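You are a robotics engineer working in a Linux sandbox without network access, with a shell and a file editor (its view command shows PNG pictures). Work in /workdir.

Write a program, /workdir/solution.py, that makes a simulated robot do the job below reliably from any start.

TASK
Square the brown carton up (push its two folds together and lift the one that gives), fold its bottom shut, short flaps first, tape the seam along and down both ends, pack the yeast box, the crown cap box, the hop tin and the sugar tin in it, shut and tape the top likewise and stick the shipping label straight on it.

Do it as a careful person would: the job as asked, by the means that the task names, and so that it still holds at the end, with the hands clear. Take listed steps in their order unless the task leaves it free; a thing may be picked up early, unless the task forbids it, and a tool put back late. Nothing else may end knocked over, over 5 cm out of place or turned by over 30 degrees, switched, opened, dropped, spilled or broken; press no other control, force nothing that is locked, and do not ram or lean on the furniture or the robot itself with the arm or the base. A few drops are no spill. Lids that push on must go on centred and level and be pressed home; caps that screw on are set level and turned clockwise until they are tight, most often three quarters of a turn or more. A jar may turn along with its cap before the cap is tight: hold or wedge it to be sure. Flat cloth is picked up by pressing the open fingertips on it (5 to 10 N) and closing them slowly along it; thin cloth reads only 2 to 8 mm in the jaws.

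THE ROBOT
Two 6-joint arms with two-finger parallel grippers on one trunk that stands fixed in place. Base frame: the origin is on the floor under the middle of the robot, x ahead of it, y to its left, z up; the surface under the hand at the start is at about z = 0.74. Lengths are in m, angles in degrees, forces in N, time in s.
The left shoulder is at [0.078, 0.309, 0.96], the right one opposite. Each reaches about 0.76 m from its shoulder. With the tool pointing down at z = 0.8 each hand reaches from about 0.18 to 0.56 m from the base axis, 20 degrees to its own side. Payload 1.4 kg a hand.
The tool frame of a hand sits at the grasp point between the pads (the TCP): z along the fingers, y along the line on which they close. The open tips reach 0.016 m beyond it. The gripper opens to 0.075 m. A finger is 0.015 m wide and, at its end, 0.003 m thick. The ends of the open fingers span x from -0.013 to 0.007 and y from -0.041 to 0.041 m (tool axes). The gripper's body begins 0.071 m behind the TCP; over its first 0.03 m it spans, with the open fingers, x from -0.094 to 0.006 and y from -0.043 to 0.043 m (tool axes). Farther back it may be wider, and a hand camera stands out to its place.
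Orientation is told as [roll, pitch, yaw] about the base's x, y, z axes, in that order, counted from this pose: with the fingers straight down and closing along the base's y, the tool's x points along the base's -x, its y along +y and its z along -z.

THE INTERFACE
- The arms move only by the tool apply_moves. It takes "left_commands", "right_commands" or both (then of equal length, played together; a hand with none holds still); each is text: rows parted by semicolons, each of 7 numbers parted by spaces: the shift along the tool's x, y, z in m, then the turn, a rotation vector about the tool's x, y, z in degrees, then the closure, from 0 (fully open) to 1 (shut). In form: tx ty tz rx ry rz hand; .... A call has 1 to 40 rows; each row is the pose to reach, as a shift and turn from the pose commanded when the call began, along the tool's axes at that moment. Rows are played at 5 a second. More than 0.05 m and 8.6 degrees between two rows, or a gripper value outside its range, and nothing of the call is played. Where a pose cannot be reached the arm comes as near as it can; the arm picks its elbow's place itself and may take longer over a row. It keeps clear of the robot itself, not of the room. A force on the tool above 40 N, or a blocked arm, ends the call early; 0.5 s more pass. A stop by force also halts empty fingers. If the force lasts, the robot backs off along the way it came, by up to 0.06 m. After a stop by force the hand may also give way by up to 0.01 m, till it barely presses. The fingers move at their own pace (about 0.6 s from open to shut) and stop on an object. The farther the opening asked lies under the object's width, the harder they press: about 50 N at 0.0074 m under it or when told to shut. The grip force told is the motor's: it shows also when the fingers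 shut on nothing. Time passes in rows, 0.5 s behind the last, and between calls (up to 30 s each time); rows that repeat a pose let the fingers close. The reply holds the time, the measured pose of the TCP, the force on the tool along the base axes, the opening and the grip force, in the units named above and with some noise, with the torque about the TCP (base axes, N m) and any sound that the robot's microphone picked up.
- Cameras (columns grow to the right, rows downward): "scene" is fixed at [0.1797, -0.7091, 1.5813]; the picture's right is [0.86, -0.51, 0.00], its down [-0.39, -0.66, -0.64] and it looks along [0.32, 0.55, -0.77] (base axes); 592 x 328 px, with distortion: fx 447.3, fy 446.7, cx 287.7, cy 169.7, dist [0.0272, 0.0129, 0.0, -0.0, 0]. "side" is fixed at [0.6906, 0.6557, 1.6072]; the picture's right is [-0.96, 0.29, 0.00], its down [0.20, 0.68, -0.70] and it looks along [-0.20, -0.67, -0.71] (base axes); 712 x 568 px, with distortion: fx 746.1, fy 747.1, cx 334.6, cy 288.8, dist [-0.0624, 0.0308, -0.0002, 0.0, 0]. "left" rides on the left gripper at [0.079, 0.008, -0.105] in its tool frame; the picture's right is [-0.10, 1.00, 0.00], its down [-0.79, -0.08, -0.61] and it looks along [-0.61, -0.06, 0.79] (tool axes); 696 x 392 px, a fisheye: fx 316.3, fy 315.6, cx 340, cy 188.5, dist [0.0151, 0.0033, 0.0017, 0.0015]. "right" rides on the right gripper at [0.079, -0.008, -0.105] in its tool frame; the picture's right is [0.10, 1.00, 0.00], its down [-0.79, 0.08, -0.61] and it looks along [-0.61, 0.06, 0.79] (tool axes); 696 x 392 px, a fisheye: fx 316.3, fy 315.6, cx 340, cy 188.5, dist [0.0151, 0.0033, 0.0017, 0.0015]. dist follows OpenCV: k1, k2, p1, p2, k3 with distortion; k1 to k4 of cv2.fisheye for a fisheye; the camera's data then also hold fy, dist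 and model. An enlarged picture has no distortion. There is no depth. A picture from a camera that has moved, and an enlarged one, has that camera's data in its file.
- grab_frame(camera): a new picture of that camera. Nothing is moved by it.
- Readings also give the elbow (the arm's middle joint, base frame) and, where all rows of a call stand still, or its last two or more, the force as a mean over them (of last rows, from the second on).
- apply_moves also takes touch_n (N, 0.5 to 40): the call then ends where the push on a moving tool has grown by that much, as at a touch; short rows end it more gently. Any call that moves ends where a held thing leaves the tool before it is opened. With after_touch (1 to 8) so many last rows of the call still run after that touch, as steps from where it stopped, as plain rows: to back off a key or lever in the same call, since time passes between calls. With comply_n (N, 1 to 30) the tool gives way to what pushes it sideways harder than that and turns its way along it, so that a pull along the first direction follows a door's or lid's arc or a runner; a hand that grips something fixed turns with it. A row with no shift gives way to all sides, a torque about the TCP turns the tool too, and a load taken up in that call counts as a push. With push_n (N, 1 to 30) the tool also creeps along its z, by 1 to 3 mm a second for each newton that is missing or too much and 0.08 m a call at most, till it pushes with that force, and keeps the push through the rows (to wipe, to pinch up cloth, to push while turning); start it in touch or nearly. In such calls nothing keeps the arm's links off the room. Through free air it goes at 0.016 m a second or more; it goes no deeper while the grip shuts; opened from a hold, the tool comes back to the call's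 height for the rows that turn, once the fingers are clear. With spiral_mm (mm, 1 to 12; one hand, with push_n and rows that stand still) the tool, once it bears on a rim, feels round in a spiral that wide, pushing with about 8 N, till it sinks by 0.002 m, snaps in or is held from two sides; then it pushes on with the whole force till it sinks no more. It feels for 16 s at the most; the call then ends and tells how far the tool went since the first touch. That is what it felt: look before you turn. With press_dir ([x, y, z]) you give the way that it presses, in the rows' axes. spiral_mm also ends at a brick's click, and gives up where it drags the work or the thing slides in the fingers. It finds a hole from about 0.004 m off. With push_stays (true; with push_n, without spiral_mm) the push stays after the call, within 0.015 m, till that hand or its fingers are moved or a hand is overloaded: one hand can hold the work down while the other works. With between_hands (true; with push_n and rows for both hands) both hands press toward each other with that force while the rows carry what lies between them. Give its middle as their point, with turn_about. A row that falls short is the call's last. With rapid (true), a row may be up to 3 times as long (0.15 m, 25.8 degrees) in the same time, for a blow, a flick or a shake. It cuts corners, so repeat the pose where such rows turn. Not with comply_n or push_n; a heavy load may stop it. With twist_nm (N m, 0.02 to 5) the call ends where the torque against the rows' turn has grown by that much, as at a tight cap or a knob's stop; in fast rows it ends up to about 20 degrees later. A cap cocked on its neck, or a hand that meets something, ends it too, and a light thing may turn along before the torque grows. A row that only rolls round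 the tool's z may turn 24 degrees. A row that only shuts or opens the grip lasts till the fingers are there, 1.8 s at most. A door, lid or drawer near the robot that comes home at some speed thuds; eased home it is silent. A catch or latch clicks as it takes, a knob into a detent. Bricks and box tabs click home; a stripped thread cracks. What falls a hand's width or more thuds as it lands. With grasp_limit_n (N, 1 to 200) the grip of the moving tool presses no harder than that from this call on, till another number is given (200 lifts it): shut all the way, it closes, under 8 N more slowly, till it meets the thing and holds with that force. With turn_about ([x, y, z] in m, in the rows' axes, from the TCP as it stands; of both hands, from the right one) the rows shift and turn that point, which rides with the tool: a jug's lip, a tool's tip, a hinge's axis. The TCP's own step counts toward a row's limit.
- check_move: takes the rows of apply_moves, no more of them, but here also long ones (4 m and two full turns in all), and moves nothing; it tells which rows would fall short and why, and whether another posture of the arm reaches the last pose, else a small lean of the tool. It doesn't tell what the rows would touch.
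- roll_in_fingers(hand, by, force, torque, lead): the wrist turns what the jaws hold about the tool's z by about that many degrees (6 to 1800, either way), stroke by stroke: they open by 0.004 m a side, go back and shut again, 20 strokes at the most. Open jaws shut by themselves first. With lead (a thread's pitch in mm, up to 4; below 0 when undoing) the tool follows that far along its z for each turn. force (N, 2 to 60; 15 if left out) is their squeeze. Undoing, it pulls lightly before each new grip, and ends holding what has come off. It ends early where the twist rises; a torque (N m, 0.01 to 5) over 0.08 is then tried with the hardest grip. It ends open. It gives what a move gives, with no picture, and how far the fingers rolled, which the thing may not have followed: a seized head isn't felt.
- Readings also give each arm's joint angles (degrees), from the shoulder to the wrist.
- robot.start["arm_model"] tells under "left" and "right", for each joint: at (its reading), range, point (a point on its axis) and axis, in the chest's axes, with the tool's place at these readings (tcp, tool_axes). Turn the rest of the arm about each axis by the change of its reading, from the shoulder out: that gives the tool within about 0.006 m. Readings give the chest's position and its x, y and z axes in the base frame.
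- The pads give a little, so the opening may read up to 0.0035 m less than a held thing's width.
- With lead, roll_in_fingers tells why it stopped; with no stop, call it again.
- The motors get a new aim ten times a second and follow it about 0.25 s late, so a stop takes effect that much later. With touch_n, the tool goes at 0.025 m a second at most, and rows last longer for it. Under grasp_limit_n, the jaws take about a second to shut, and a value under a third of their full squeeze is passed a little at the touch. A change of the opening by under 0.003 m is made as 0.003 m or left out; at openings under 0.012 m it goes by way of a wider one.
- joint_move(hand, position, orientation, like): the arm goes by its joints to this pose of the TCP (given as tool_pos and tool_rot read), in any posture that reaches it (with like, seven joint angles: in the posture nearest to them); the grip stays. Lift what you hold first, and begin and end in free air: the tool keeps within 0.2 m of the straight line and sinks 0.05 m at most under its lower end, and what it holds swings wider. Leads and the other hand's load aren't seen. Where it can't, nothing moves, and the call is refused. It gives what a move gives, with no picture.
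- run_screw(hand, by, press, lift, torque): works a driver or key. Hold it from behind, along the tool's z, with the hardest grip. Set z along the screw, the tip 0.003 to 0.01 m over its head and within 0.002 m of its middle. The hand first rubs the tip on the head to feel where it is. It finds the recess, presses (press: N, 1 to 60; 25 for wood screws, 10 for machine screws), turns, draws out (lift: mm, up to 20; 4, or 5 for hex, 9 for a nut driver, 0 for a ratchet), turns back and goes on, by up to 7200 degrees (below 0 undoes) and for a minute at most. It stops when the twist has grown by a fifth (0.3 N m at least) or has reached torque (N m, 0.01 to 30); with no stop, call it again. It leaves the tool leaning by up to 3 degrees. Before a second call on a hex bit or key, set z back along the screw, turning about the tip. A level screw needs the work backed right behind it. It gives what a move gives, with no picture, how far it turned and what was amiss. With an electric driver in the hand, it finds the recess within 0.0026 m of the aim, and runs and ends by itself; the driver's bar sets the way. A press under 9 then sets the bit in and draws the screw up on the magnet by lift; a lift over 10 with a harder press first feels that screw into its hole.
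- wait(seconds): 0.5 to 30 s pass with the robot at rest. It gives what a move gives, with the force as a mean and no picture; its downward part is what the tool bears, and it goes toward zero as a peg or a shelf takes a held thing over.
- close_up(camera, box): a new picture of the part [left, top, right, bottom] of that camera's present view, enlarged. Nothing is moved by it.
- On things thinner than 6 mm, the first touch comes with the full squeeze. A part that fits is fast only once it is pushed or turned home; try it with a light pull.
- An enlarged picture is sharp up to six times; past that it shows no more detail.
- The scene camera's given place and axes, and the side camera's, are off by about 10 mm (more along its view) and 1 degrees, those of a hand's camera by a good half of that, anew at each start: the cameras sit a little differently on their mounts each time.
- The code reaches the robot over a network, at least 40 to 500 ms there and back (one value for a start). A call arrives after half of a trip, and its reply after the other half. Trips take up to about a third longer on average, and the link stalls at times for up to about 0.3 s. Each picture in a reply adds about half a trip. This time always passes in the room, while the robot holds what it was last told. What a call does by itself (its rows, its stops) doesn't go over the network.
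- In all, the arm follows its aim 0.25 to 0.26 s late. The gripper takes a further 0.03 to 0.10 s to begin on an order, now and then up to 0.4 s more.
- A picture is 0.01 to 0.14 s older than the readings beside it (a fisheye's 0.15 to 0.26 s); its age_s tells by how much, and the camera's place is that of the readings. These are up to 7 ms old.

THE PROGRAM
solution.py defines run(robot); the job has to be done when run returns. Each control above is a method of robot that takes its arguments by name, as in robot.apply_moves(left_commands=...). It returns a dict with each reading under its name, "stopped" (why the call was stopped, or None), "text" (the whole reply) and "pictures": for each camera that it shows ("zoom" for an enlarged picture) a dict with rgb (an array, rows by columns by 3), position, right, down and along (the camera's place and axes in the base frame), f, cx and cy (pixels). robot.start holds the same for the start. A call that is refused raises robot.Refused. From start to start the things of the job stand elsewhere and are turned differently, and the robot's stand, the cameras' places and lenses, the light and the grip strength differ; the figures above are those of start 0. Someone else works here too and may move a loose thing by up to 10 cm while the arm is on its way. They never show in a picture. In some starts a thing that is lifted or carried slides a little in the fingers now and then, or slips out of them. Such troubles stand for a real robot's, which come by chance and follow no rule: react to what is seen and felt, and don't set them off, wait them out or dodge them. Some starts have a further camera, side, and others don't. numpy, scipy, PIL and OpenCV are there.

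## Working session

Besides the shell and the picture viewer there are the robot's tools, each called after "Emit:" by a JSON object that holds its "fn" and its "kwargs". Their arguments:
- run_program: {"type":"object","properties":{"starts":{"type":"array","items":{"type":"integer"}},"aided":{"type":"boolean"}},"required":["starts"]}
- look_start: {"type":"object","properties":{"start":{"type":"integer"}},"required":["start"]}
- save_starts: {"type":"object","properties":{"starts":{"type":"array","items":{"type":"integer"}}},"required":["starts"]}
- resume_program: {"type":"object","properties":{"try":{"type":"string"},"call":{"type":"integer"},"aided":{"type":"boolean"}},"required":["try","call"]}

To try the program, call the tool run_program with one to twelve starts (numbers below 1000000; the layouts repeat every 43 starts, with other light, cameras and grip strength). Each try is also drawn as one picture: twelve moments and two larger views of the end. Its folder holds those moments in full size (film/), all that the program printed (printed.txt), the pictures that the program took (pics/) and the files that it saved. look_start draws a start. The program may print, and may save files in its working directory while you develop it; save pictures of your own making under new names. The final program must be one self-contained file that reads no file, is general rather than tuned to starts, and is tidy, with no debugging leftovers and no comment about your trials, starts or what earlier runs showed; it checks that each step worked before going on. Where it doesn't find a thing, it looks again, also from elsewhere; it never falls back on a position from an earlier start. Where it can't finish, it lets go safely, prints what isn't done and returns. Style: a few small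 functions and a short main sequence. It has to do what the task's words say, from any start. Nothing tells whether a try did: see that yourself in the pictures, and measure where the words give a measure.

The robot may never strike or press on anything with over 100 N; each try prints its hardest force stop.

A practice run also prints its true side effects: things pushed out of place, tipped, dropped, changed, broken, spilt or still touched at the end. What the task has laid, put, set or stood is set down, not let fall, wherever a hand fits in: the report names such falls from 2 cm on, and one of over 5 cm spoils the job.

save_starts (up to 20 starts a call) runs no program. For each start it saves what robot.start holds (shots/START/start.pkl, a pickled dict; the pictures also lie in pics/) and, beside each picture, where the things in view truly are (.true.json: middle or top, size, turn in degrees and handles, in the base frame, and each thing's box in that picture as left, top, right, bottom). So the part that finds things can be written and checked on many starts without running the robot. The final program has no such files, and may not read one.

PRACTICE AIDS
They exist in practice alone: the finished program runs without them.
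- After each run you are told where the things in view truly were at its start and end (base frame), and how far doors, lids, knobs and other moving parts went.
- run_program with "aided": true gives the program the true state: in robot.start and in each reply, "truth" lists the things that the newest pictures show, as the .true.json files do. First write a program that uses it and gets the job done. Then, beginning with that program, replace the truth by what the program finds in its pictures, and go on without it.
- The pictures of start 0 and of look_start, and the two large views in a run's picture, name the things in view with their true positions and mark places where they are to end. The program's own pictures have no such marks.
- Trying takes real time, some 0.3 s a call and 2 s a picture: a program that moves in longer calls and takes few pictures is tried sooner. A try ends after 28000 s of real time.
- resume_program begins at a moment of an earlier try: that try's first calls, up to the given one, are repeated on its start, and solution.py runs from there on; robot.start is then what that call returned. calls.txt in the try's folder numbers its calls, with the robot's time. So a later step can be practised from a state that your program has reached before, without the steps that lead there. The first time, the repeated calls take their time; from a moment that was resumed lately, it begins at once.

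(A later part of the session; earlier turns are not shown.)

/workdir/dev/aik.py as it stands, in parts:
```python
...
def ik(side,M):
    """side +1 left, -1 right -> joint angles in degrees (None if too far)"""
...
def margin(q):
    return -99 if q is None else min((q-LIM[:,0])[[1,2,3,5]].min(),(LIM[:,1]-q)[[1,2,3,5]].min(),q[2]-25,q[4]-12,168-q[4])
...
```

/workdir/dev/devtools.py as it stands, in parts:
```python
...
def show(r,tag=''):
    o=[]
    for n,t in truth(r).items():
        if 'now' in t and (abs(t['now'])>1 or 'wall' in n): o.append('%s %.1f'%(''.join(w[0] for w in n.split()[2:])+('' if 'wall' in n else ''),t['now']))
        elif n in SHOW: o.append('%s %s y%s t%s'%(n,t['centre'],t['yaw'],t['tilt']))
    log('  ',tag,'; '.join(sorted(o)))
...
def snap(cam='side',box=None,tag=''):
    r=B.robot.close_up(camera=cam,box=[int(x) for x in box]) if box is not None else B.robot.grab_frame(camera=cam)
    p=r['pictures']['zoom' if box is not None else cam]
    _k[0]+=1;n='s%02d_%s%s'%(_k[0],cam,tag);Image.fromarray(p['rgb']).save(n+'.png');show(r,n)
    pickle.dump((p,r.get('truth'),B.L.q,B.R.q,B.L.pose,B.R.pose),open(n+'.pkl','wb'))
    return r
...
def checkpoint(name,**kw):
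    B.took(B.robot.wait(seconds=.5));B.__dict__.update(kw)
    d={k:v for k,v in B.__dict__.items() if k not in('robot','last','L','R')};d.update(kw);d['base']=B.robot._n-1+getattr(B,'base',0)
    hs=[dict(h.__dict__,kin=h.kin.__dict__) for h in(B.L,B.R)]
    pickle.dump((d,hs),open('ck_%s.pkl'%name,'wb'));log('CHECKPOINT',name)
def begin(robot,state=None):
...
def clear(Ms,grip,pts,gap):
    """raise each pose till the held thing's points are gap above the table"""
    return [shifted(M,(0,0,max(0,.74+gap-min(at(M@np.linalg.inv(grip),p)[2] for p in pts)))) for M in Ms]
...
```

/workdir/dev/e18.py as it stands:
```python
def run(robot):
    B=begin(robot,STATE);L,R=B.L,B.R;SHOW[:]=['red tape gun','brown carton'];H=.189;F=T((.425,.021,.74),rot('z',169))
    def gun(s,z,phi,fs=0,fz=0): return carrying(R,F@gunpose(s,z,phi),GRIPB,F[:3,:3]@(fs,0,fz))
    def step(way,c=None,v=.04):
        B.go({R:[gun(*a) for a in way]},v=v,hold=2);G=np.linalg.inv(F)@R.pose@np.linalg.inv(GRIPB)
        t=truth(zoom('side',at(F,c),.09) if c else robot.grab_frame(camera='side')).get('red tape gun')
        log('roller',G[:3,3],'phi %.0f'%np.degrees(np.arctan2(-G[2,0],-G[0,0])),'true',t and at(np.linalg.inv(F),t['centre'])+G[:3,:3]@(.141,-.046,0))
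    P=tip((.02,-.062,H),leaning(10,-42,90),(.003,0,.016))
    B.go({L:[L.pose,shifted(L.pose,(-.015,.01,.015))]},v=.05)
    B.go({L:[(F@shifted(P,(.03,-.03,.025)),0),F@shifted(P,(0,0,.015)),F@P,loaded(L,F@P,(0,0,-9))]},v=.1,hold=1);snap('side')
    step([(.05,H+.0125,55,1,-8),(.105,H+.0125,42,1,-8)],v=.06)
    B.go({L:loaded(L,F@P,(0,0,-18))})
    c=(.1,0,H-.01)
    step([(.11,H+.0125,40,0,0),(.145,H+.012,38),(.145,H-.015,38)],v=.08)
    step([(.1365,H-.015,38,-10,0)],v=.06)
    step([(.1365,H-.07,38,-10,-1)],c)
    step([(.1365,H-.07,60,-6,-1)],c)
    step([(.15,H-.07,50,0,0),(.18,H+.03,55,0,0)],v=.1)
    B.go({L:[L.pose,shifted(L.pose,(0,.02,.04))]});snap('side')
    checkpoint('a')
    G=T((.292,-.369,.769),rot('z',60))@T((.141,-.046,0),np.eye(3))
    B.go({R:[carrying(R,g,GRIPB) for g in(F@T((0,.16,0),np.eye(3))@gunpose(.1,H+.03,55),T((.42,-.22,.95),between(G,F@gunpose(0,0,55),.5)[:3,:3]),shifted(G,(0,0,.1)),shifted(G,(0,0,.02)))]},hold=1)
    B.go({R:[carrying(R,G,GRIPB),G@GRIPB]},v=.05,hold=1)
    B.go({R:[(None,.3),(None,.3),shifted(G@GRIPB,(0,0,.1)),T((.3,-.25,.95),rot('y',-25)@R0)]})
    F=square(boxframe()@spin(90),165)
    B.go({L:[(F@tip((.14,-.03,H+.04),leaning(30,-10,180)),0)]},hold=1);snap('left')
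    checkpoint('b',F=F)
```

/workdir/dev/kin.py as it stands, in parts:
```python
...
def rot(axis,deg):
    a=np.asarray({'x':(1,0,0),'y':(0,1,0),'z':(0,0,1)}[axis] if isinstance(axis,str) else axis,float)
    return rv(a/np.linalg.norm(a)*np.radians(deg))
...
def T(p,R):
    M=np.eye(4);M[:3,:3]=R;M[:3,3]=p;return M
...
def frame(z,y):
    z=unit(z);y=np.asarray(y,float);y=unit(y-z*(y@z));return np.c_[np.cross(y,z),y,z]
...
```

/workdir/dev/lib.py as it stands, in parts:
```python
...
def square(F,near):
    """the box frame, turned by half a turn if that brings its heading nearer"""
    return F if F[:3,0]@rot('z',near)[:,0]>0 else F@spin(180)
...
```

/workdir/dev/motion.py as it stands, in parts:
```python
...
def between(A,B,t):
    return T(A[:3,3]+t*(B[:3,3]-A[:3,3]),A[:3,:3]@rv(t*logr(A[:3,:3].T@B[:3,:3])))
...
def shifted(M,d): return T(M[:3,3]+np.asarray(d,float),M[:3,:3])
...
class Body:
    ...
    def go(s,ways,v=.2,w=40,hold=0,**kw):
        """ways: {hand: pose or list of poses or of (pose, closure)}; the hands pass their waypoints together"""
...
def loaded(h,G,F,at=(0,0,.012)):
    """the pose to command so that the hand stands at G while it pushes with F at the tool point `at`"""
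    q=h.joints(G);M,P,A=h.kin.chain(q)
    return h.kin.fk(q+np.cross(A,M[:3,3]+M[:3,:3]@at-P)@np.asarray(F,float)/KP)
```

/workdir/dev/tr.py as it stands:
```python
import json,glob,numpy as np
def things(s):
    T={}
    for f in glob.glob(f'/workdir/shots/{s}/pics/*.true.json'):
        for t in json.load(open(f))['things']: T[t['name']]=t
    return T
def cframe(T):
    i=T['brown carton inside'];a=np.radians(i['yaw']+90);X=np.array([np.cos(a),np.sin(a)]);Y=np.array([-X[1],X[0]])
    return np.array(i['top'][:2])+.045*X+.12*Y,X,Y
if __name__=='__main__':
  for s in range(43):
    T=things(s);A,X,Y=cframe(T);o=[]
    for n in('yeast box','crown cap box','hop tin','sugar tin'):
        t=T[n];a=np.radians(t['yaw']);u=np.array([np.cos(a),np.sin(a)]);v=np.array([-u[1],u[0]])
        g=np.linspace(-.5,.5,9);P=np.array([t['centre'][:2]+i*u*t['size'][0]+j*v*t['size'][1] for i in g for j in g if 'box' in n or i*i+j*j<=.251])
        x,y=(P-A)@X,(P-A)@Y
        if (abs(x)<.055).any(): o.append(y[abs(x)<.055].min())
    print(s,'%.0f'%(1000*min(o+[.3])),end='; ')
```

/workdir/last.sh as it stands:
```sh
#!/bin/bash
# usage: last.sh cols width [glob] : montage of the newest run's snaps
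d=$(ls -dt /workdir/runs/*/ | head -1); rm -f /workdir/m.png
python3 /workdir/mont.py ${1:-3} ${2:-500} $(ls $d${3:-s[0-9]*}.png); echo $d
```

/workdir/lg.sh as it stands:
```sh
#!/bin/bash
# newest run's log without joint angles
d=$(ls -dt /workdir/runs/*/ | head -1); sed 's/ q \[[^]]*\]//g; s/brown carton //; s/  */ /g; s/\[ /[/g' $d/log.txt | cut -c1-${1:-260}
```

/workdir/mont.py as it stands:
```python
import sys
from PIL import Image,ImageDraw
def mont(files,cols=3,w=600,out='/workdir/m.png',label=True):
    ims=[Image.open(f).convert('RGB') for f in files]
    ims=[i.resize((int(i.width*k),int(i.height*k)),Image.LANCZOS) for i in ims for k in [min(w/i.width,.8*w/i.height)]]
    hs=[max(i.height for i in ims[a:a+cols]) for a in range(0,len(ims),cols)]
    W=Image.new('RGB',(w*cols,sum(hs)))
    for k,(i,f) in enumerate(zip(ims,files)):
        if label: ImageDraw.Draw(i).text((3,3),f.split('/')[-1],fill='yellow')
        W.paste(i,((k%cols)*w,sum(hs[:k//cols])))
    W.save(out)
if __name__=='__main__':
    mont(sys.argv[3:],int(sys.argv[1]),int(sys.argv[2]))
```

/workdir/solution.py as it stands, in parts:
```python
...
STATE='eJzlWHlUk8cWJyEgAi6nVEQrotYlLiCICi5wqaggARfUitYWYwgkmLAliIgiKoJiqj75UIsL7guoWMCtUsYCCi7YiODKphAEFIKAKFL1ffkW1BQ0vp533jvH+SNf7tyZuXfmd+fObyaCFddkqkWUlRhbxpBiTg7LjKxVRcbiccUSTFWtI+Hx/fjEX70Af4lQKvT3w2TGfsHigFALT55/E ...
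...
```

View /workdir/m.png

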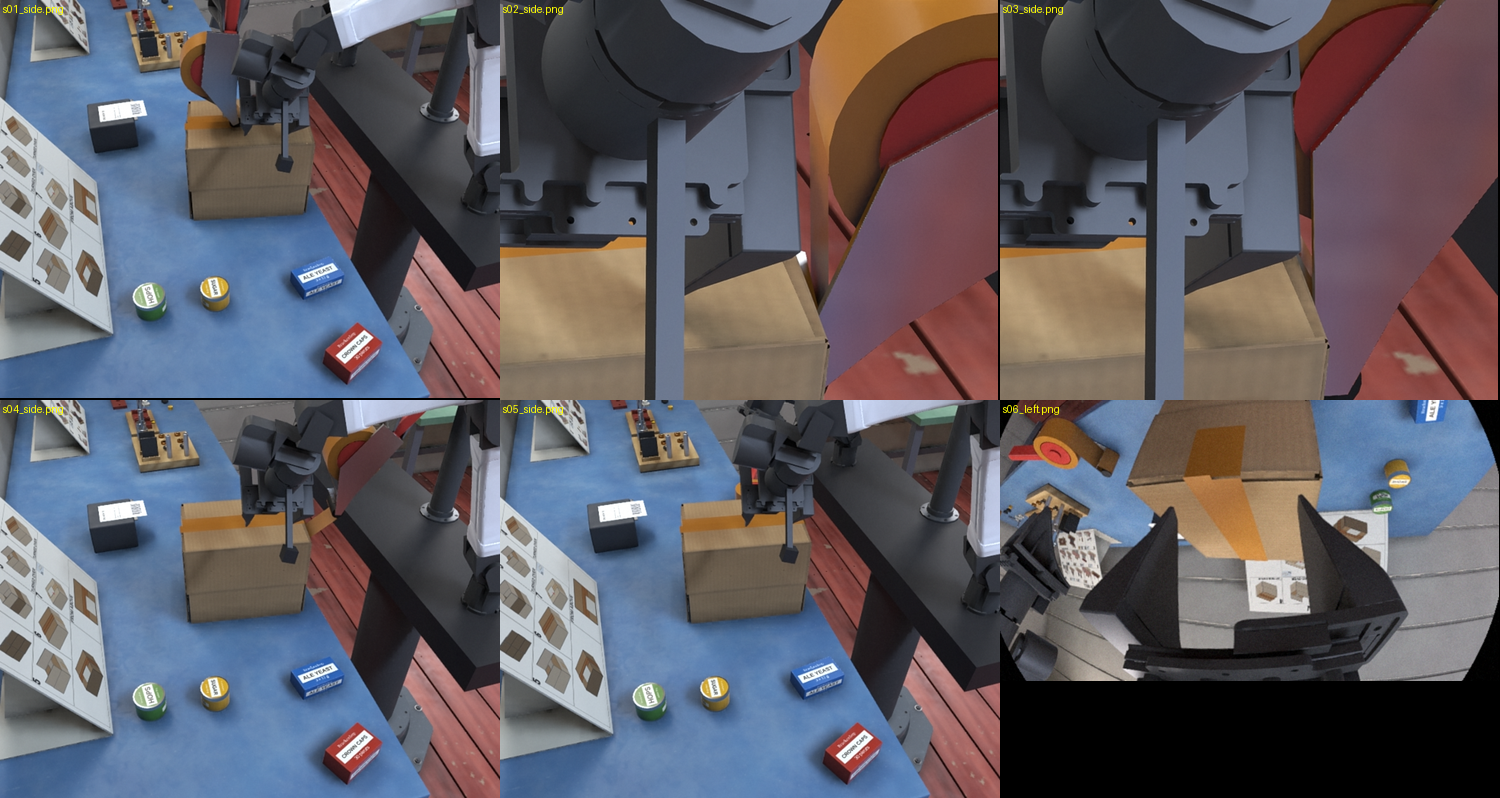

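View /workdir/runs/041_start12/s06_left.png

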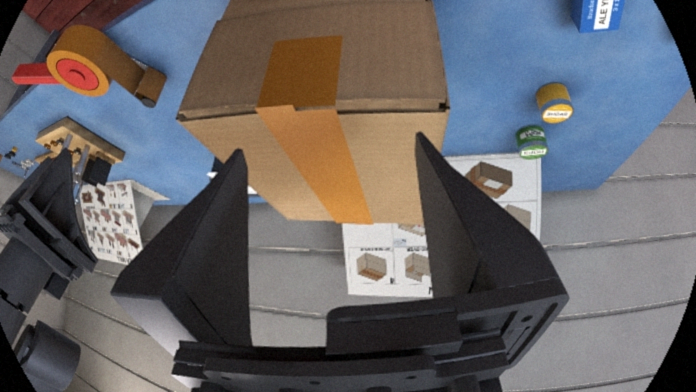

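```bash
cd /workdir; sed 's/ q \[[^]]*\]//g; s/brown carton //; s/  */ /g; s/\[ /[/g' runs/040_start12/log.txt | cut -c1-230 | tail -48; cat dev/e17.py; cat runs/041_start12/printed.txt | tail
```

```text
[155 362s] RESUMED [-0.1 -0.1 0.1] 0.0417 [-0.3 -0.1 0.3] 0.0219
[156 366s] play 17 r [0.57 -0.004 1.063] err [68. -26. -6.] 21.0deg F [13. -1.3 -2.7] gap 0.0219
[157 366s] s01_side bbf 90.3; bw 92.3; fbf 90.3; lbf 91.1; lw 87.7; rbf 91.9; red tape gun [0.598, -0.018, 1.014] y-41.0 t87; rw 87.7
[157 366s] roller [-0.128 0.002 0.134] phi 87 true [-0.139 0.006 0.131]
[158 369s] play 9 r [0.567 -0.004 1.104] err [59. -25. -13.] 17.6deg F [1.3 -3. -7.5] gap 0.0219 heard: rip, rip
[159 369s] s02_side bbf 90.3; bw 92.3; fbf 90.3; ftf 1.8; lbf 91.1; lw 87.7; rbf 91.9; red tape gun [0.595, -0.017, 1.055] y-32.0 t88
[159 369s] roller [-0.129 0.001 0.174] phi 86 true [-0.139 0.004 0.171]
[160 373s] play 15 r [0.552 -0. 1.157] err [0. -2. -44.] 9.0deg F [-0.9 -0.1 -4.9] gap 0.0219
[161 373s] s03_side bbf 90.3; bw 92.3; fbf 90.3; ftf 1.9; lbf 91.1; lw 87.7; rbf 91.9; red tape gun [0.581, -0.007, 1.11] y-10.0 t90
[161 373s] roller [-0.142 -0.007 0.227] phi 77 true [-0.145 -0.008 0.222]
[162 377s] play 11 r [0.505 0.01 1.136] err [-1. -4. -29.] 6.3deg F [5.1 1. -0.1] gap 0.0219
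[163 377s] s04_side bbf 90.3; bw 92.3; fbf 90.3; ftf 1.9; lbf 91.1; lw 87.7; rbf 91.9; red tape gun [0.531, 0.0, 1.088] y-28.0 t87
[163 377s] roller [-0.077 0. 0.206] phi 82 true [-0.081 0.002 0.202]
[164 380s] play 11 r [0.507 0.009 1.132] err [-3. 2. 34.] 5.3deg F [-4.5 -1.3 3.2] gap 0.0219 heard: rip
[165 380s] s05_side bbf 90.3; bw 92.3; fbf 90.3; ftf 1.9; lbf 91.1; lw 87.7; rbf 91.9; red tape gun [0.532, 0.001, 1.088] y-20.0 t88
[165 380s] roller [-0.081 -0. 0.202] phi 82 true [-0.084 -0.001 0.202]
[166 383s] play 10 r [0.459 0.021 1.132] err [12. 2. 39.] 9.5deg F [5. 0.8 7. ] gap 0.0219 heard: rip, rip
[167 383s] s06_side bbf 90.3; bw 92.3; fbf 90.3; ftf 1.9; lbf 91.1; lw 87.7; rbf 91.9; red tape gun [0.487, 0.012, 1.087] y-19.0 t89
[167 383s] roller [-0.027 -0.004 0.202] phi 83 true [-0.033 -0.003 0.202]
[168 385s] CHECKPOINT a
[169 388s] play 11 l [0.326 0.051 0.957] err [2. -1. 0.] 0.4deg F [2.8 -2.5 0.9] gap 0.0414
[170 388s] s07_side bbf 90.3; btf 2.9; bw 92.3; fbf 90.3; lbf 91.1; lw 87.7; rbf 91.9; red tape gun [0.487, 0.012, 1.087] y-19.0 t89
[171 394s] play 22 l [0.463 0.087 0.941] err [20. -16. 41.] 8.9deg F [1.6 1.4 10.2] gap 0.0
[172 394s] s08_side bbf 90.3; btf 3.1; bw 92.3; fbf 90.2; lbf 91.1; lw 87.7; rbf 91.9; red tape gun [0.486, 0.012, 1.087] y-19.0 t89; rw 87.7
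[173 396s] CHECKPOINT b
[174 404s] play 37 r [0.191 0.074 1.093] err [10. 5. 42.] 9.0deg F [1.2 0.6 5.2] gap 0.0219 heard: rip, rip, rip, rip
[175 404s] s09_side bbf 90.3; btf 3.3; bw 92.3; fbf 90.2; lbf 91.1; lw 87.7; rbf 91.9; red tape gun [0.239, 0.06, 1.07] y-11.0 t89; rw 87.7
[175 404s] roller [0.124 -0.012 0.202] phi 44 true [0.12 -0.009 0.199]
[176 409s] play 19 r [0.147 0.076 1.037] err [-5. -6. -32.] 6.0deg F [-0.2 -1.5 -3.4] gap 0.0219
[177 409s] s10_side bbf 90.3; btf 3.2; bw 92.3; fbf 90.2; lbf 91.1; lw 87.7; rbf 91.9; red tape gun [0.193, 0.061, 1.014] y-14.0 t84; rw 87.7
[177 409s] roller [0.158 0.006 0.153] phi 40 true [0.157 0.008 0.148]
[178 413s] play 15 r [0.176 0.061 0.995] err [-16. 0. -30.] 7.1deg F [-2.8 -1.6 -4. ] gap 0.0219
[179 413s] s11_side bbf 90.3; btf 5.9; bw 92.3; fbf 90.2; lbf 91.1; lw 87.7; rbf 91.9; red tape gun [0.221, 0.042, 0.977] y-19.0 t82; rw 87.7
[179 413s] roller [0.118 0.031 0.121] phi 36 true [0.119 0.034 0.117]
[180 415s] CHECKPOINT c
[181 418s] play 12 r [0.218 0.059 1.039] err [-23. 1. -46.] 10.4deg F [-3.6 0.7 -6.9] gap 0.0219 heard: snap
[182 418s] s12_side bbf 90.3; btf 5.9; bw 92.3; fbf 90.2; lbf 91.1; lw 87.7; rbf 91.9; red tape gun [0.256, 0.043, 1.007] y-19.0 t84; rw 87.7
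[182 418s] roller [0.12 0.016 0.133] phi 53 true [0.121 0.018 0.127]
[183 421s] play 10 r [0.257 0.056 1.072] err [-34. 4. -41.] 12.0deg F [-7.4 -1.9 -4.3] gap 0.0219
[184 421s] s13_side bbf 90.3; btf 6.0; bw 92.3; fbf 90.2; lbf 91.1; lw 87.7; rbf 91.9; red tape gun [0.289, 0.044, 1.03] y-15.0 t88; rw 87.7
[184 421s] roller [0.126 -0.001 0.147] phi 68 true [0.127 0.001 0.142]
[185 427s] play 21 r [0.222 0.063 1.141] err [-4. -5. -42.] 7.9deg F [-0.3 -3.6 -8.4] gap 0.0219
[186 427s] s14_side bbf 90.3; btf 6.0; bw 92.3; fbf 90.2; lbf 91.1; lw 87.7; rbf 91.9; red tape gun [0.255, 0.048, 1.096] y-21.0 t86; rw 87.7
[186 427s] roller [0.172 0.004 0.214] phi 70 true [0.168 0.008 0.208]
[187 427s] s15_side bbf 90.3; btf 6.0; bw 92.3; fbf 90.2; lbf 91.1; lw 87.7; rbf 91.9; red tape gun [0.255, 0.048, 1.096] y-21.0 t86; rw 87.7
[188 427s] s16_scene bbf 90.3; btf 6.0; bw 92.3; fbf 90.2; lbf 91.1; lw 87.7; rbf 91.9; red tape gun [0.255, 0.048, 1.096] y-21.0 t86; rw 87.7
[189 429s] CHECKPOINT d
def run(robot):
    B=begin(robot,STATE);L,R=B.L,B.R;SHOW[:]=['red tape gun'];H=.189;F=T((.425,.021,.74),rot('z',169))
    def gun(s,z,phi,fs=0,fz=0): return carrying(R,F@gunpose(s,z,phi),GRIPB,F[:3,:3]@(fs,0,fz))
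    def step(way,c,v=.04):
        B.go({R:[gun(*a) for a in way]},v=v,hold=2);G=np.linalg.inv(F)@R.pose@np.linalg.inv(GRIPB)
        t=truth(zoom('side',at(F,c),.09)).get('red tape gun')
        log('roller',G[:3,3],'phi %.0f'%np.degrees(np.arctan2(-G[2,0],-G[0,0])),'true',t and at(np.linalg.inv(F),t['centre'])+G[:3,:3]@(.141,-.046,0))
    c=(-.11,0,H-.01)
    step([(-.1365,H-.05,85,0,0),(-.1365,H-.05,85,10,0)],c)
    step([(-.1365,H-.02,85,9,2)],c)
    step([(-.1365,H-.005,82,7,3),(-.136,H+.015,80,0,4)],c)
    step([(-.125,H+.02,78,1,2),(-.105,H+.02,78,2,0)],c)
    step([(-.105,H+.0125,78,1,-8)],c)
    step([(-.05,H+.0125,80,3,-8)],(-.08,0,H))
    checkpoint('a',F=F)
    P=tip((-.03,-.06,H),leaning(15,-40,90))
    B.go({L:[L.pose,shifted(L.pose,(-.015,.01,.015))]},v=.05);snap('side')
    B.go({L:[(F@shifted(P,(.08,-.03,.025)),1),F@shifted(P,(0,0,.015)),F@P,loaded(L,F@P,(0,0,-10))]},v=.1,hold=1);snap('side')
    checkpoint('b')
    c=(.1,0,H-.01)
    step([(.05,H+.0125,55,3,-8),(.11,H+.0125,42,3,-8)],(.05,0,H))
    step([(.125,H+.0125,40,3,-2),(.145,H+.01,38,3,0),(.145,H-.015,38,1,-2)],c)
    step([(.1365,H-.015,38,-7,-1),(.1365,H-.05,38,-7,-3)],c)
    checkpoint('c')
    step([(.1365,H-.05,55,-6,-1)],c)
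    step([(.1365,H-.05,70,-6,-1)],c)
    step([(.16,H-.05,70,0,0),(.17,H+.03,70,0,0)],c);snap('side');zoom('scene',at(F,(0,0,H)),.2)
    checkpoint('d')
```

```bash
cd /workdir/dev
cat dry.py coll.py mk.py; cat > w7.py <<'E'
from kin import *
from aik import *
def tip(p,M,o=(0,0,.016)): return T(np.array(p)-M@o,M)
def grip(sg,a,cam,pitch):
    z=np.array((0,-sg*np.sin(np.radians(a)),-np.cos(np.radians(a))))
    M=frame(z,(1,0,0))
    if M[1,0]*-sg*cam<0: M=M@rot('z',180)
    return rot('y',-pitch)@M
for x in(.38,.42,.46,.5):
  for a in(30,45):
    for cam in(1,-1):
      o=[]
      for p0 in(70,80,90,100,110):
        m=[margin(ik(sg,tip((x,.0+sg*.089,.74+z),grip(sg,a,cam,p0-t)))) for sg in(1,-1) for t,z in((0,.135),(30,.19),(45,.19),(60,.19),(90,.124),(90,.06))]
        o.append(int(min(m)))
      print(x,a,cam,o)
E
python3 w7.py
```

```text
"""kinematic dry run of /workdir/solution.py: python3 dry.py START"""
import sys,pickle,os,numpy as np,io
import coll
os.makedirs('/tmp/dry',exist_ok=True);os.chdir('/tmp/dry');open('log.txt','w').close()
ns={};exec(compile(open('/workdir/solution.py').read(),'sol','exec'),ns)
st=pickle.load(open(f'/workdir/shots/{sys.argv[1]}/start.pkl','rb'))
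import tr;TR=list(tr.things(sys.argv[1]).values())
if len(sys.argv)>2:
    x,y,a=map(float,sys.argv[2:5]);u=np.array((np.cos(np.radians(a)),np.sin(np.radians(a)),0))
    TR+=[dict(name='brown carton',centre=(x,y,.87)-.085*u,yaw=a-90,tilt=90),dict(name='brown carton inside',top=(x,y,.92),yaw=a-90)]
class Fake:
    class Refused(Exception): pass
    def __init__(s): s.start=st;s._n=1;s.t=0;s.m=None
    def init(s):
        if s.m is None:
            B=ns['B'];s.m={h.name:[h.kin,h.q.copy(),h.cmd.copy(),0] for h in(B.L,B.R)}
    def reply(s):
        s.init();s._n+=1;r=dict(text='',stopped=None,time_s=s.t,pictures={},truth=[])
        for n,(k,q,c,g) in s.m.items():
            M=k.fk(q);r.update({n+'_tool_pos':M[:3,3],n+'_tool_rot':ns['to_rpy'](M[:3,:3]),n+'_joint angles':np.insert(np.degrees(q),2,0),n+'_contact_force':[0,0,0],n+'_ft_torque':[0,0,0],n+'_finger_gap':max(.003,.075*(1-g)),n+'_grip_force':0})
        return r
    def apply_moves(s,**kw):
        s.init()
        Q={n:[(s.m[n][1],s.m[n][3])] for n in s.m}
        for n in s.m:
            if n+'_commands' not in kw: continue
            k,q,c,g=s.m[n];worst=(0,)
            rows=[np.array(x.split(),float) for x in kw[n+'_commands'].split(';')]
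            for i,x in enumerate(rows):
                M=c@ns['T'](x[:3],ns['rv'](np.radians(x[3:6])));q,e=k.ik(M,q);Q[n].append((q,x[6]))
                if e>worst[0]: worst=(e,i+1,len(rows),np.degrees(q).round(),M[:3,3])
            if worst[0]>.002: print('call',s._n,n,'SHORT',*worst)
            s.m[n]=[k,q,M,x[6]]
        W={}
        for i in range(1,len(rows)+1):
            P={n:coll.spheres(s.m[n][0],*Q[n][min(i,len(Q[n])-1)]) for n in Q}
            g,ij=coll.arms(P['left'],P['right'])
            for k,v in [('arms',(round(g,3),i,tuple(map(int,ij))))]+[(n+' '+f.__name__,(round(f(P[n]),3),i)) for n in P for f in(coll.beam,coll.table) if len(Q[n])>1]: W[k]=min(W.get(k,v),v)
        W={k:tuple(float(x) if isinstance(x,float) else x for x in v) for k,v in W.items() if v[0]<(.02 if k=='arms' else .012)}
        if W: print('call',s._n,'NEAR',W)
        s.t+=len(rows)/5+.7;return s.reply()
    def wait(s,seconds): s.t+=seconds;return s.reply()
    def joint_move(s,hand,position,orientation,like=None):
        s.init();k,q,c,g=s.m[hand];M=ns['T'](position,ns['rpy'](orientation))
        q,e=k.ik(M,q if like is None else np.radians(like)[ns['J']],200)
        if e>.002: print('call',s._n,hand,'JUMP SHORT',e)
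        s.m[hand]=[k,q,M,g];s.t+=2;return s.reply()
    def grab_frame(s,camera):
        r=s.reply();r['pictures']={camera:st['pictures'][camera]};r['truth']=TR;return r
    def close_up(s,camera,box):
        r=s.reply();r['pictures']={'zoom':st['pictures'][camera]};return r
f=Fake();ns['run'](f);print('dry ok: %d calls, %.0f s'%(f._n-1,f.t))
import pickle,numpy as np
from kin import *
LI,SX,SF,SM,BEAM=pickle.load(open('/workdir/dev/spheres.pkl','rb'))
def spheres(k,q,c):
    M,P,A=k.chain(q);F=[]
    for i in(1,2):
        x=unit(P[i+1]-P[i]);F.append(T(P[i],np.c_[x,A[1],np.cross(x,A[1])]))
    F+=[T(P[4],np.c_[A[4],A[1],np.cross(A[4],A[1])]),T(P[5],np.c_[A[4],np.cross(A[5],A[4]),A[5]]),M]
    F=np.array(F)[LI];x=SX[:,:3]+(1-c)*SF[:,None]*(0,.0375,0)
    return np.einsum('nij,nj->ni',F[:,:3,:3],x)+F[:,:3,3]
def arms(a,b):
    g=np.linalg.norm(a[:,None]-b[None],axis=2)-SX[:,3][:,None]-SX[:,3]-SM
    return g.min(),np.unravel_index(g.argmin(),g.shape)
def beam(a):
    e=np.maximum(np.c_[a[:,0]-.173,a[:,2]-.852],0);return (np.linalg.norm(e,axis=1)-SX[:,3])[3:].min()
def table(a): return (a[:,2]-SX[:,3]-.74)[:20].min()
import sys,base64,zlib
src=''.join(open('/workdir/dev/'+f).read()+'\n' for f in ('kin.py','motion.py','devtools.py','lib.py'))
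st='None'
if len(sys.argv)>2: st=repr(base64.b64encode(zlib.compress(open(sys.argv[2],'rb').read())).decode())
src+='STATE=%s\n'%st+open(sys.argv[1]).read()
compile(src,'s','exec');open('/workdir/solution.py','w').write(src)
0.38 30 1 [1, -23, -43, -57, -66]
0.38 30 -1 [9, -17, -40, -55, -65]
0.38 45 1 [1, -18, -34, -47, -57]
0.38 45 -1 [0, -26, -45, -58, -65]
0.42 30 1 [9, -12, -31, -45, -55]
0.42 30 -1 [13, -9, -30, -46, -56]
0.42 45 1 [9, -7, -23, -36, -46]
0.42 45 -1 [6, -15, -33, -47, -55]
0.46 30 1 [11, -3, -20, -35, -45]
0.46 30 -1 [1, -2, -22, -37, -47]
0.46 45 1 [17, 0, -13, -26, -37]
0.46 45 -1 [13, -6, -23, -36, -46]
0.5 30 1 [0, 4, -12, -25, -36]
0.5 30 -1 [-99, 3, -14, -28, -39]
0.5 45 1 [12, 8, -5, -18, -28]
0.5 45 -1 [-2, 1, -14, -27, -37]
```

```bash
cd /workdir/dev; cat >> lib.py <<'E'
def side_grip(sg,pitch,a=45):
    "the hand on side sg (+1 left) points inward by a, its camera toward the box"
    M=frame((0,-sg*np.sin(np.radians(a)),-np.cos(np.radians(a))),(-sg,0,0))
    return rot('y',-pitch)@(M if M[1,0]*sg<0 else M@rot('z',180))
def quarter(P0,P1,corners,push=6):
    "both hands squeeze the long walls at P0 and carry that point to P1"
    def ways(Ps,off=0,f=0):
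        return {h:[loaded(h,P@tip((0,h.side*(.089+off),0),side_grip(h.side,70),(.003,0,.016)),P[:3,:3]@(0,-h.side*f,0)) for P in Ps] for h in(B.L,B.R)}
    B.go({h:[(w[0],.3)] for h,w in ways([shifted(P0,(0,0,.06))],.05).items()})
    B.go(ways([P0],.03),hold=1);snap('side')
    B.go(ways([P0]),v=.06);B.go(ways([P0],0,push),v=.06,hold=1);snap('side')
    Ps=clear([between(P0,P1,t) for t in np.linspace(0,1,10)],np.eye(4),corners,.015)
    B.go(ways(Ps[:6],0,push),v=.1,w=25);snap('side')
    B.go(ways(Ps[6:],0,push),v=.1,w=25);B.go(ways([shifted(P1,(0,0,-.002))],0,push),v=.05,hold=1);snap('side')
    B.go(ways([P1]),v=.06);B.go(ways([P1],.03),v=.1);B.go(ways([shifted(P1,(0,0,.06))],.06));snap('side')
E
cat > e19.py <<'E'
def run(robot):
    B=begin(robot,STATE);L,R=B.L,B.R;SHOW[:]=['brown carton','brown carton inside']
    F=square(B.F,0)
    B.go({L:[shifted(L.cmd,(0,.15,.02))]})
    corners=lambda x0,x1,z0,z1:[(x,0,z) for x in(x0,x1) for z in(z0,z1)]
    quarter(F@T((0,0,.138),np.eye(3)),T((.46,.0,.74+.124),rot('y',90)),corners(-.124,.124,-.138,.051))
    checkpoint('a')
    quarter(T((.451,0,.74+.124),np.eye(3)),T((.42,.0,.74+.06),rot('y',90)),corners(-.129,.06,-.124,.124))
    checkpoint('b')
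E
python3 mk.py e19.py ../runs/041_start12/ck_b.pkl && python3 dry.py 12
```

```text
Traceback (most recent call last):
  File "/workdir/dev/dry.py", line 52, in <module>
    f=Fake();ns['run'](f);print('dry ok: %d calls, %.0f s'%(f._n-1,f.t))
             ~~~~~~~~~^^^
  File "sol", line 270, in run
  File "sol", line 257, in quarter
  File "sol", line 161, in snap
  File "sol", line 155, in show
KeyError: 'centre'
```

```bash
cd /workdir/dev; sed -i "s/o.append('%s %s y%s t%s'%(n,t\['centre'\],t\['yaw'\],t\['tilt'\]))/o.append('%s %s y%s t%s'%(n,t.get('centre',t.get('top')),t['yaw'],t.get('tilt')))/" devtools.py; python3 mk.py e19.py ../runs/041_start12/ck_b.pkl && python3 dry.py 12
```

```text
dry ok: 34 calls, 39 s
```

Emit:
{"fn": "resume_program", "kwargs": {"try": "041_start12", "call": 195, "aided": true}}

```text
start 12: the program ran to its end; ended at 492 s after 33 calls; force stops 0; side effects: none; picture: runs/042_start12/film.png
truly, at the start (base frame, m): brown carton middle [0.48, 0.075, 0.742], turned -90.0 degrees; yeast box middle [0.378, 0.305, 0.755], turned -171.0 degrees; brown carton inside top [0.435, 0.075, 0.828], turned -90.0 degrees; crown cap box middle [0.385, 0.469, 0.76], turned -155.0 degrees; hop tin middle [0.682, 0.282, 0.76], turned -85.0 degrees; sugar tin middle [0.568, 0.294, 0.759], turned 86.0 degrees; shipping label middle [0.665, -0.28, 0.815], turned -90.0 degrees; brown carton back bottom flap middle [0.386, -0.095, 0.752], turned to 0.0 degrees (shut 90.0, open 0.0); brown carton right bottom flap middle [0.39, -0.13, 0.745], turned to -0.0 degrees (shut 90.0, open 0.0); brown carton front bottom flap middle [0.386, 0.075, 0.742], turned to 0.0 degrees (shut 90.0, open 0.0); brown carton left bottom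 flap middle [0.39, 0.11, 0.749], turned to 0.0 degrees (shut 90.0, open 0.0); brown carton back wall middle [0.48, -0.095, 0.752], turned to 178.0 degrees (shut 90.0, open 0.0); brown carton left wall middle [0.48, 0.11, 0.749], turned to 2.0 degrees (shut 90.0, open 0.0); brown carton right wall middle [0.48, -0.13, 0.745], turned to 2.0 degrees (shut 90.0, open 0.0); brown carton back top flap middle [0.574, -0.095, 0.752], turned to 0.0 degrees (shut 90.0, open 0.0); brown carton left top flap middle [0.57, 0.11, 0.749], turned to 0.0 degrees (shut 90.0, open 0.0)
truly, at the end (base frame, m): brown carton middle [0.483, -0.085, 0.876], turned 1.0 degrees; yeast box middle [0.378, 0.305, 0.755], turned -171.0 degrees; brown carton inside top [0.482, 0.002, 0.921], turned 1.0 degrees; crown cap box middle [0.385, 0.469, 0.76], turned -155.0 degrees; hop tin middle [0.682, 0.282, 0.76], turned -85.0 degrees; sugar tin middle [0.568, 0.294, 0.759], turned 86.0 degrees; shipping label middle [0.665, -0.28, 0.815], turned -90.0 degrees; brown carton back wall middle [0.487, 0.089, 0.876], turned to 92.3 degrees (shut 90.0, open 0.0); brown carton front top flap middle [0.483, -0.084, 0.783], turned to 1.4 degrees (shut 90.0, open 0.0); brown carton back top flap middle [0.487, 0.085, 0.783], turned to 5.3 degrees (shut 90.0, open 0.0); brown carton back bottom flap middle [0.488, 0.046, 0.927], turned to 90.1 degrees (shut 90.0, open 0.0); brown carton front bottom flap middle [0.483, -0.042, 0.927], turned to 90.1 degrees (shut 90.0, open 0.0); brown carton left bottom flap middle [0.407, -0.001, 0.923], turned to 90.3 degrees (shut 90.0, open 0.0); brown carton left wall middle [0.363, 0.0, 0.876], turned to 87.7 degrees (shut 90.0, open 0.0); brown carton left top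 flap middle [0.364, 0.0, 0.786], turned to 0.2 degrees (shut 90.0, open 0.0); brown carton right bottom flap middle [0.564, 0.005, 0.922], turned to 91.3 degrees (shut 90.0, open 0.0)
truly, parts that move: brown carton back bottom flap turns from 90 (shut) to 0 (open) degrees: 0 at the start, 0 to 90.3 on the way, 90.1 at the end; brown carton right bottom flap turns from 90 (shut) to 0 (open) degrees: -0 at the start, -0 to 91.9 on the way, 91.3 at the end; brown carton front bottom flap turns from 90 (shut) to 0 (open) degrees: 0 at the start, 0 to 90.3 on the way, 90.1 at the end; brown carton left bottom flap turns from 90 (shut) to 0 (open) degrees: 0 at the start, 0 to 91.1 on the way, 90.3 at the end; brown carton back wall turns from 90 (shut) to 0 (open) degrees: 178 at the start, 92.2 to 178 on the way, 92.3 at the end; brown carton left wall turns from 90 (shut) to 0 (open) degrees: 2 at the start, 2 to 87.8 on the way, 87.7 at the end; brown carton right wall turns from 90 (shut) to 0 (open) degrees: 2 at the start, 2 to 87.8 on the way, 87.7 at the end; brown carton back top flap turns from 90 (shut) to 0 (open) degrees: 0 at the start, 0 to 7.9 on the way, 5.3 at the end
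```

```bash
cd /workdir; ./lg.sh 240 | cut -c1-240 | tail -36; ./last.sh 4 400
```

```text
[195 445s] RESUMED [0. 0. 0.1] 0.075 [-0.3 -0.2 0. ] 0.0528
[196 447s] play 4 l [0.297 0.224 1.003] err [2. -1. 0.] 0.2deg F [0.3 -2.2 1.2] gap 0.075
[197 451s] play 14 l [0.448 0.174 0.941] err [-1. 0. -1.] 0.2deg F [-3.6 1.1 2.5] gap 0.0531 r [0.406 -0.129 0.943] err [0. -2. 1.] 0.2deg F [-1.6 -1.3 2.5] gap 0.0528
[198 452s] play 3 l [0.446 0.155 0.883] err [-1. 0. 1.] 0.5deg F [-0.7 0.4 1.3] gap 0.0531 r [0.41 -0.109 0.883] err [1. -2. 2.] 0.3deg F [-0.9 -0.7 0.9] gap 0.0528
[199 452s] s01_side bbf 90.3; [0.424, -0.064, 0.876] y-8.0 t90; brown carton inside [0.436, 0.022, 0.921] y-8.0 tNone; btf 3.6; bw 92.2; fbf 90.2; ftf 1.5; lbf 91.1; lw 87.8; rbf 91.9; rw 87.8
[200 454s] play 3 l [0.442 0.128 0.882] err [0. 3. 1.] 0.3deg F [-0.3 1.3 -1.5] gap 0.0531 r [0.414 -0.081 0.882] err [0. -3. 0.] 0.3deg F [-1.4 -2.1 1.6] gap 0.0528
[201 455s] play 3 l [0.441 0.125 0.882] err [12. 14. -1.] 4.1deg F [1.8 6.7 1.2] gap 0.0531 r [0.414 -0.08 0.881] err [9. -17. -8.] 4.6deg F [-0.9 -5.9 0. ] gap 0.0528
[202 455s] s02_side bbf 90.3; [0.428, -0.064, 0.876] y-6.0 t90; brown carton inside [0.438, 0.022, 0.921] y-6.0 tNone; btf 3.7; bw 92.2; fbf 90.2; lbf 91.1; lw 87.8; rbf 91.9; rw 87.8
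[203 460s] play 16 l [0.45 0.109 0.95 ] err [6. 11. -3.] 2.5deg F [-4.1 3.9 -0.9] gap 0.0531 r [0.437 -0.088 0.951] err [3. -11. -9.] 3.1deg F [-3.4 -3.7 -0.1] gap 0.0528
[204 460s] s03_side bbf 90.3; [0.45, -0.073, 0.876] y-2.0 t90; brown carton inside [0.454, 0.014, 0.921] y-2.0 tNone; btf 4.2; bw 92.2; fbf 90.2; ftf 1.1; lbf 90.4; lw 87.8; rbf 91.5; rw 87.8
[205 463s] play 12 l [0.472 0.098 0.946] err [11. 11. 51.] 7.6deg F [-10.1 9.1 11.5] gap 0.0522 r [0.468 -0.099 0.943] err [7. -13. 48.] 6.5deg F [-10.1 -9.9 11.3] gap 0.0522
[206 465s] play 3 l [0.472 0.099 0.946] err [11. 12. 67.] 9.1deg F [-5.9 12.3 15.5] gap 0.0519 r [0.468 -0.098 0.942] err [8. -12. 63.] 7.8deg F [-6.1 -12.6 15.8] gap 0.0519
[207 465s] s04_side bbf 90.2; [0.467, -0.081, 0.876] y0.0 t90; brown carton inside [0.467, 0.006, 0.921] y0.0 tNone; btf 3.8; bw 92.3; fbf 90.1; ftf 1.7; lbf 90.4; lw 87.7; rbf 91.5; rw 87.7
[208 466s] play 2 l [0.472 0.1 0.945] err [9. -3. 72.] 11.7deg F [-7.9 6.5 15.9] gap 0.0522 r [0.469 -0.1 0.941] err [5. 2. 68.] 10.8deg F [-6.7 -7.5 15.6] gap 0.0519
[209 467s] play 2 l [0.472 0.115 0.944] err [9. -18. 70.] 13.2deg F [-3.9 -0.6 13.8] gap 0.0525 r [0.462 -0.131 0.872] err [-1. 1. -1.] 1.4deg F [3. 0.4 -1. ] gap 0.0528
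[210 468s] play 2 l [0.463 0.159 0.94 ] err [-1. -4. 6.] 1.2deg F [-5.6 -1.2 -2.2] gap 0.0531 r [0.462 -0.163 0.93 ] err [-1. -1. -3.] 0.6deg F [2. -0.3 -1.3] gap 0.0528
[211 468s] s05_side bbf 90.2; [0.468, -0.095, 0.876] y0.0 t90; brown carton inside [0.467, -0.008, 0.921] y0.0 tNone; btf 5.0; bw 92.3; fbf 90.1; ftf 1.7; lbf 90.4; lw 87.7; rbf 91.4; rw 87.7
[212 470s] CHECKPOINT a
[213 473s] play 12 l [0.444 0.155 0.928] err [1. 2. 0.] 0.3deg F [-0.1 1.4 1.3] gap 0.0531 r [0.444 -0.154 0.929] err [1. -2. 1.] 0.5deg F [-2.7 -0.1 3.6] gap 0.0528
[214 475s] play 3 l [0.441 0.134 0.868] err [-2. 1. 0.] 0.2deg F [-0.7 0.3 1.6] gap 0.0531 r [0.44 -0.135 0.868] err [-2. -3. 1.] 0.3deg F [-1.4 -0.7 4.8] gap 0.0528
[215 475s] s06_side bbf 90.2; [0.468, -0.095, 0.876] y0.0 t90; brown carton inside [0.467, -0.008, 0.921] y0.0 tNone; btf 5.0; bw 92.3; fbf 90.1; ftf 1.7; lbf 90.4; lw 87.7; rbf 91.4
[216 476s] play 3 l [0.441 0.104 0.868] err [-2. 1. 1.] 0.2deg F [-1.6 1.4 1.8] gap 0.0531 r [0.443 -0.105 0.868] err [0. -3. 1.] 0.6deg F [-0.7 -1. 0.8] gap 0.0528
[217 478s] play 3 l [0.441 0.102 0.869] err [10. 14. -3.] 3.8deg F [0.9 5.9 -0.3] gap 0.0531 r [0.443 -0.103 0.868] err [11. -17. -3.] 4.5deg F [-0.2 -5.3 -0.7] gap 0.0528
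[218 478s] s07_side bbf 90.2; [0.474, -0.086, 0.876] y2.0 t90; brown carton inside [0.471, 0.001, 0.921] y2.0 tNone; btf 5.0; bw 92.3; fbf 90.1; lbf 90.4; lw 87.7; rbf 91.4
[219 481s] play 11 l [0.43 0.102 0.89 ] err [6. 14. -8.] 4.3deg F [-5.4 4.7 0.3] gap 0.0531 r [0.431 -0.103 0.888] err [7. -16. -10.] 4.3deg F [-3.2 -3.5 0.4] gap 0.0528
[220 481s] s08_side bbf 90.2; [0.483, -0.086, 0.876] y1.0 t89; brown carton inside [0.482, 0.0, 0.922] y1.0 tNone; btf 5.0; bw 92.3; fbf 90.1; lbf 90.3; lw 87.7; rbf 91.3
[221 485s] play 11 l [0.422 0.102 0.823] err [0. 13. -9.] 3.0deg F [-2.4 4.4 1.7] gap 0.0531 r [0.425 -0.102 0.828] err [3. -14. -4.] 2.9deg F [0.1 -5.1 -0.5] gap 0.0528
[222 486s] play 3 l [0.421 0.101 0.806] err [-1. 12. -9.] 2.9deg F [-0.8 3.1 -0.3] gap 0.0531 r [0.424 -0.102 0.809] err [2. -14. -6.] 2.8deg F [-1.6 -3.7 1.4] gap 0.0528
[223 486s] s09_side bbf 90.2; [0.483, -0.085, 0.876] y1.0 t90; brown carton inside [0.482, 0.002, 0.921] y1.0 tNone; btf 5.2; bw 92.3; fbf 90.1; ftf 1.2; lbf 90.3; lw 87.7; rbf 91.3
[224 488s] play 2 l [0.422 0.103 0.806] err [-2. 0. -4.] 0.6deg F [0.5 0.4 -0.2] gap 0.0531 r [0.423 -0.104 0.808] err [-1. -2. -1.] 0.3deg F [-2.3 1. -0.4] gap 0.0528
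[225 489s] play 2 l [0.423 0.132 0.81 ] err [0. -1. 1.] 0.4deg F [-2.7 -1.9 1. ] gap 0.0531 r [0.423 -0.132 0.811] err [-1. 0. 2.] 0.4deg F [-0.8 0.6 -1.8] gap 0.0528
[226 490s] play 2 l [0.424 0.161 0.867] err [0. -2. -3.] 0.4deg F [-1.5 -0.8 -1.5] gap 0.0531 r [0.423 -0.164 0.867] err [-1. -2. -2.] 0.4deg F [3.4 0.5 -2.6] gap 0.0528
[227 490s] s10_side bbf 90.1; [0.483, -0.085, 0.876] y1.0 t90; brown carton inside [0.482, 0.002, 0.921] y1.0 tNone; btf 5.3; bw 92.3; fbf 90.1; ftf 1.4; lbf 90.3; lw 87.7; rbf 91.3
[228 492s] CHECKPOINT b
/workdir/runs/042_start12/
```

View /workdir/m.png

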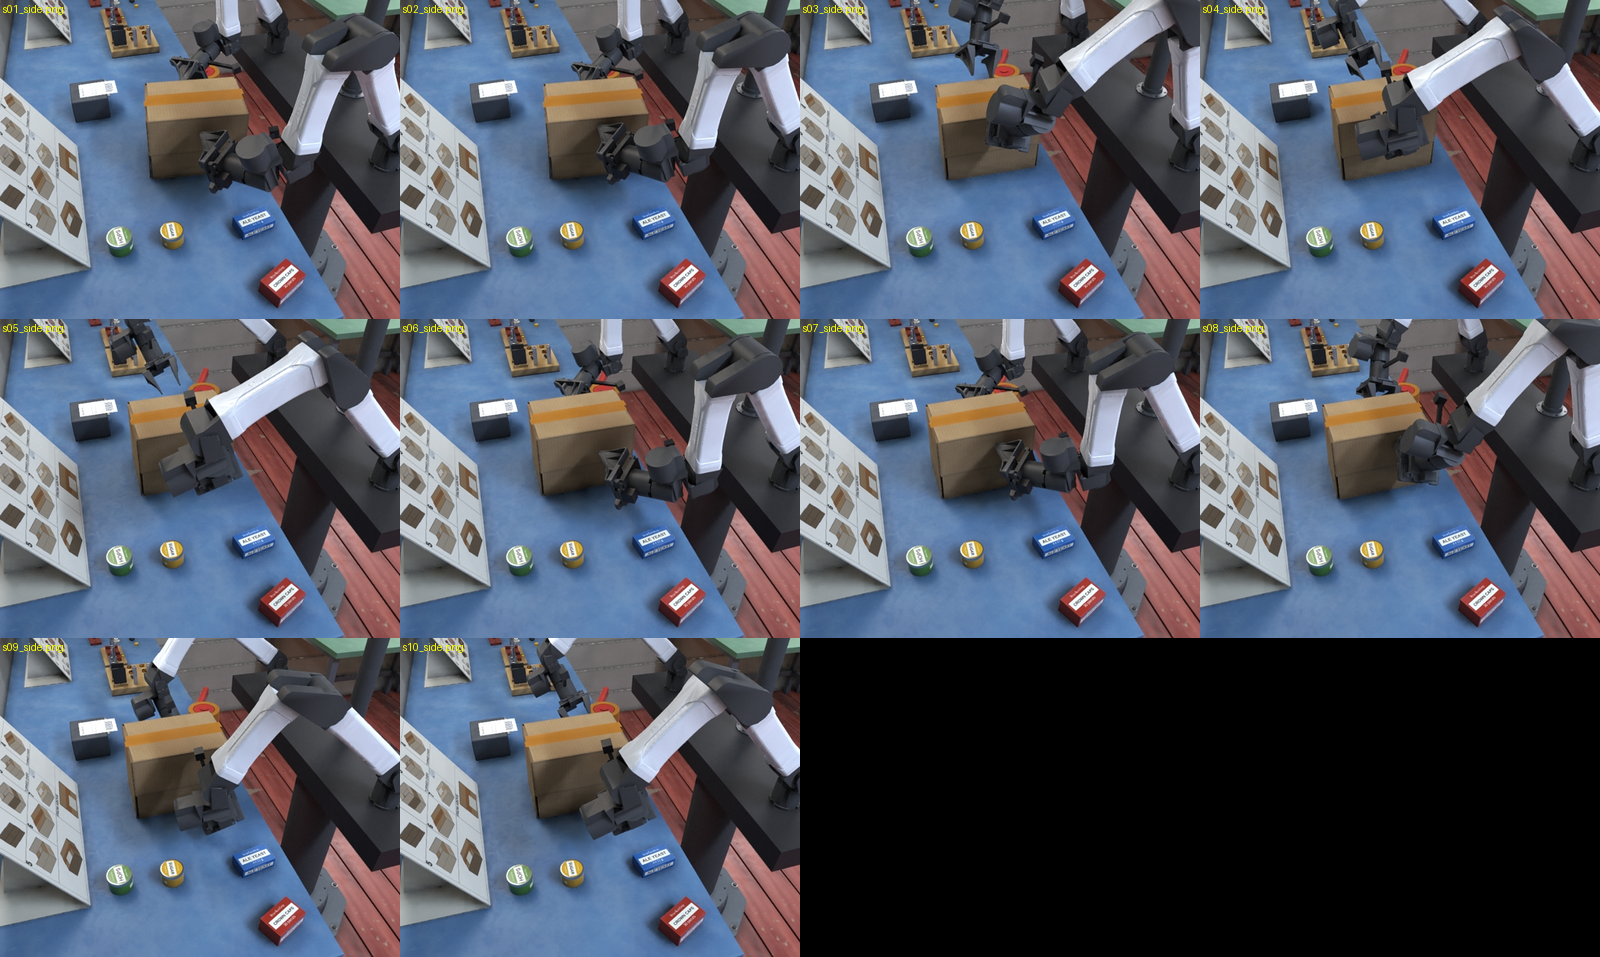

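```bash
cd /workdir/dev; cat > w7.py <<'E'
from kin import *
from aik import *
def tip(p,M,o=(0,0,.016)): return T(np.array(p)-M@o,M)
def grip(sg,a,cam,pitch):
    z=np.array((0,-sg*np.sin(np.radians(a)),-np.cos(np.radians(a))))
    M=frame(z,(1,0,0))
    if M[1,0]*-sg*cam<0: M=M@rot('z',180)
    return rot('y',-pitch)@M
for x in(.42,.46,.5):
  for a in(60,70,76):
    for cam in(1,-1):
      o=[]
      for p0 in(50,60,70,80,90):
        m=[margin(ik(sg,tip((x,.0+sg*.089,.74+z),grip(sg,a,cam,p0-t)))) for sg in(1,-1) for t,z in((0,.135),(30,.19),(45,.19),(60,.19),(90,.124),(90,.06))]
        o.append(int(min(m)))
      print(x,a,cam,o)
E
python3 w7.py; cd ..; python3 -c "
from PIL import Image
a=Image.open('runs/042_start12/s02_side.png').crop((220,80,560,360)).resize((1020,840),Image.LANCZOS);a.save('m.png')"
```

```text
0.42 60 1 [14, 15, 13, 0, -13]
0.42 60 -1 [5, 14, 3, -14, -29]
0.42 70 1 [5, 6, 7, 4, -6]
0.42 70 -1 [4, 5, 3, -11, -24]
0.42 76 1 [0, 0, 1, 1, -2]
0.42 76 -1 [0, 0, 1, -9, -20]
0.46 60 1 [5, 16, 16, 7, -5]
0.46 60 -1 [-10, 10, 11, -5, -19]
0.46 70 1 [5, 6, 7, 7, 1]
0.46 70 -1 [4, 5, 6, -2, -15]
0.46 76 1 [0, 0, 1, 1, 2]
0.46 76 -1 [0, 0, 1, 0, -11]
0.5 60 1 [-7, 8, 16, 14, 2]
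0.5 60 -1 [-99, -99, 15, 2, -11]
0.5 70 1 [4, 6, 7, 7, 8]
0.5 70 -1 [-99, 5, 6, 5, -6]
0.5 76 1 [0, 0, 1, 1, 2]
0.5 76 -1 [0, 0, 1, 2, -3]
```

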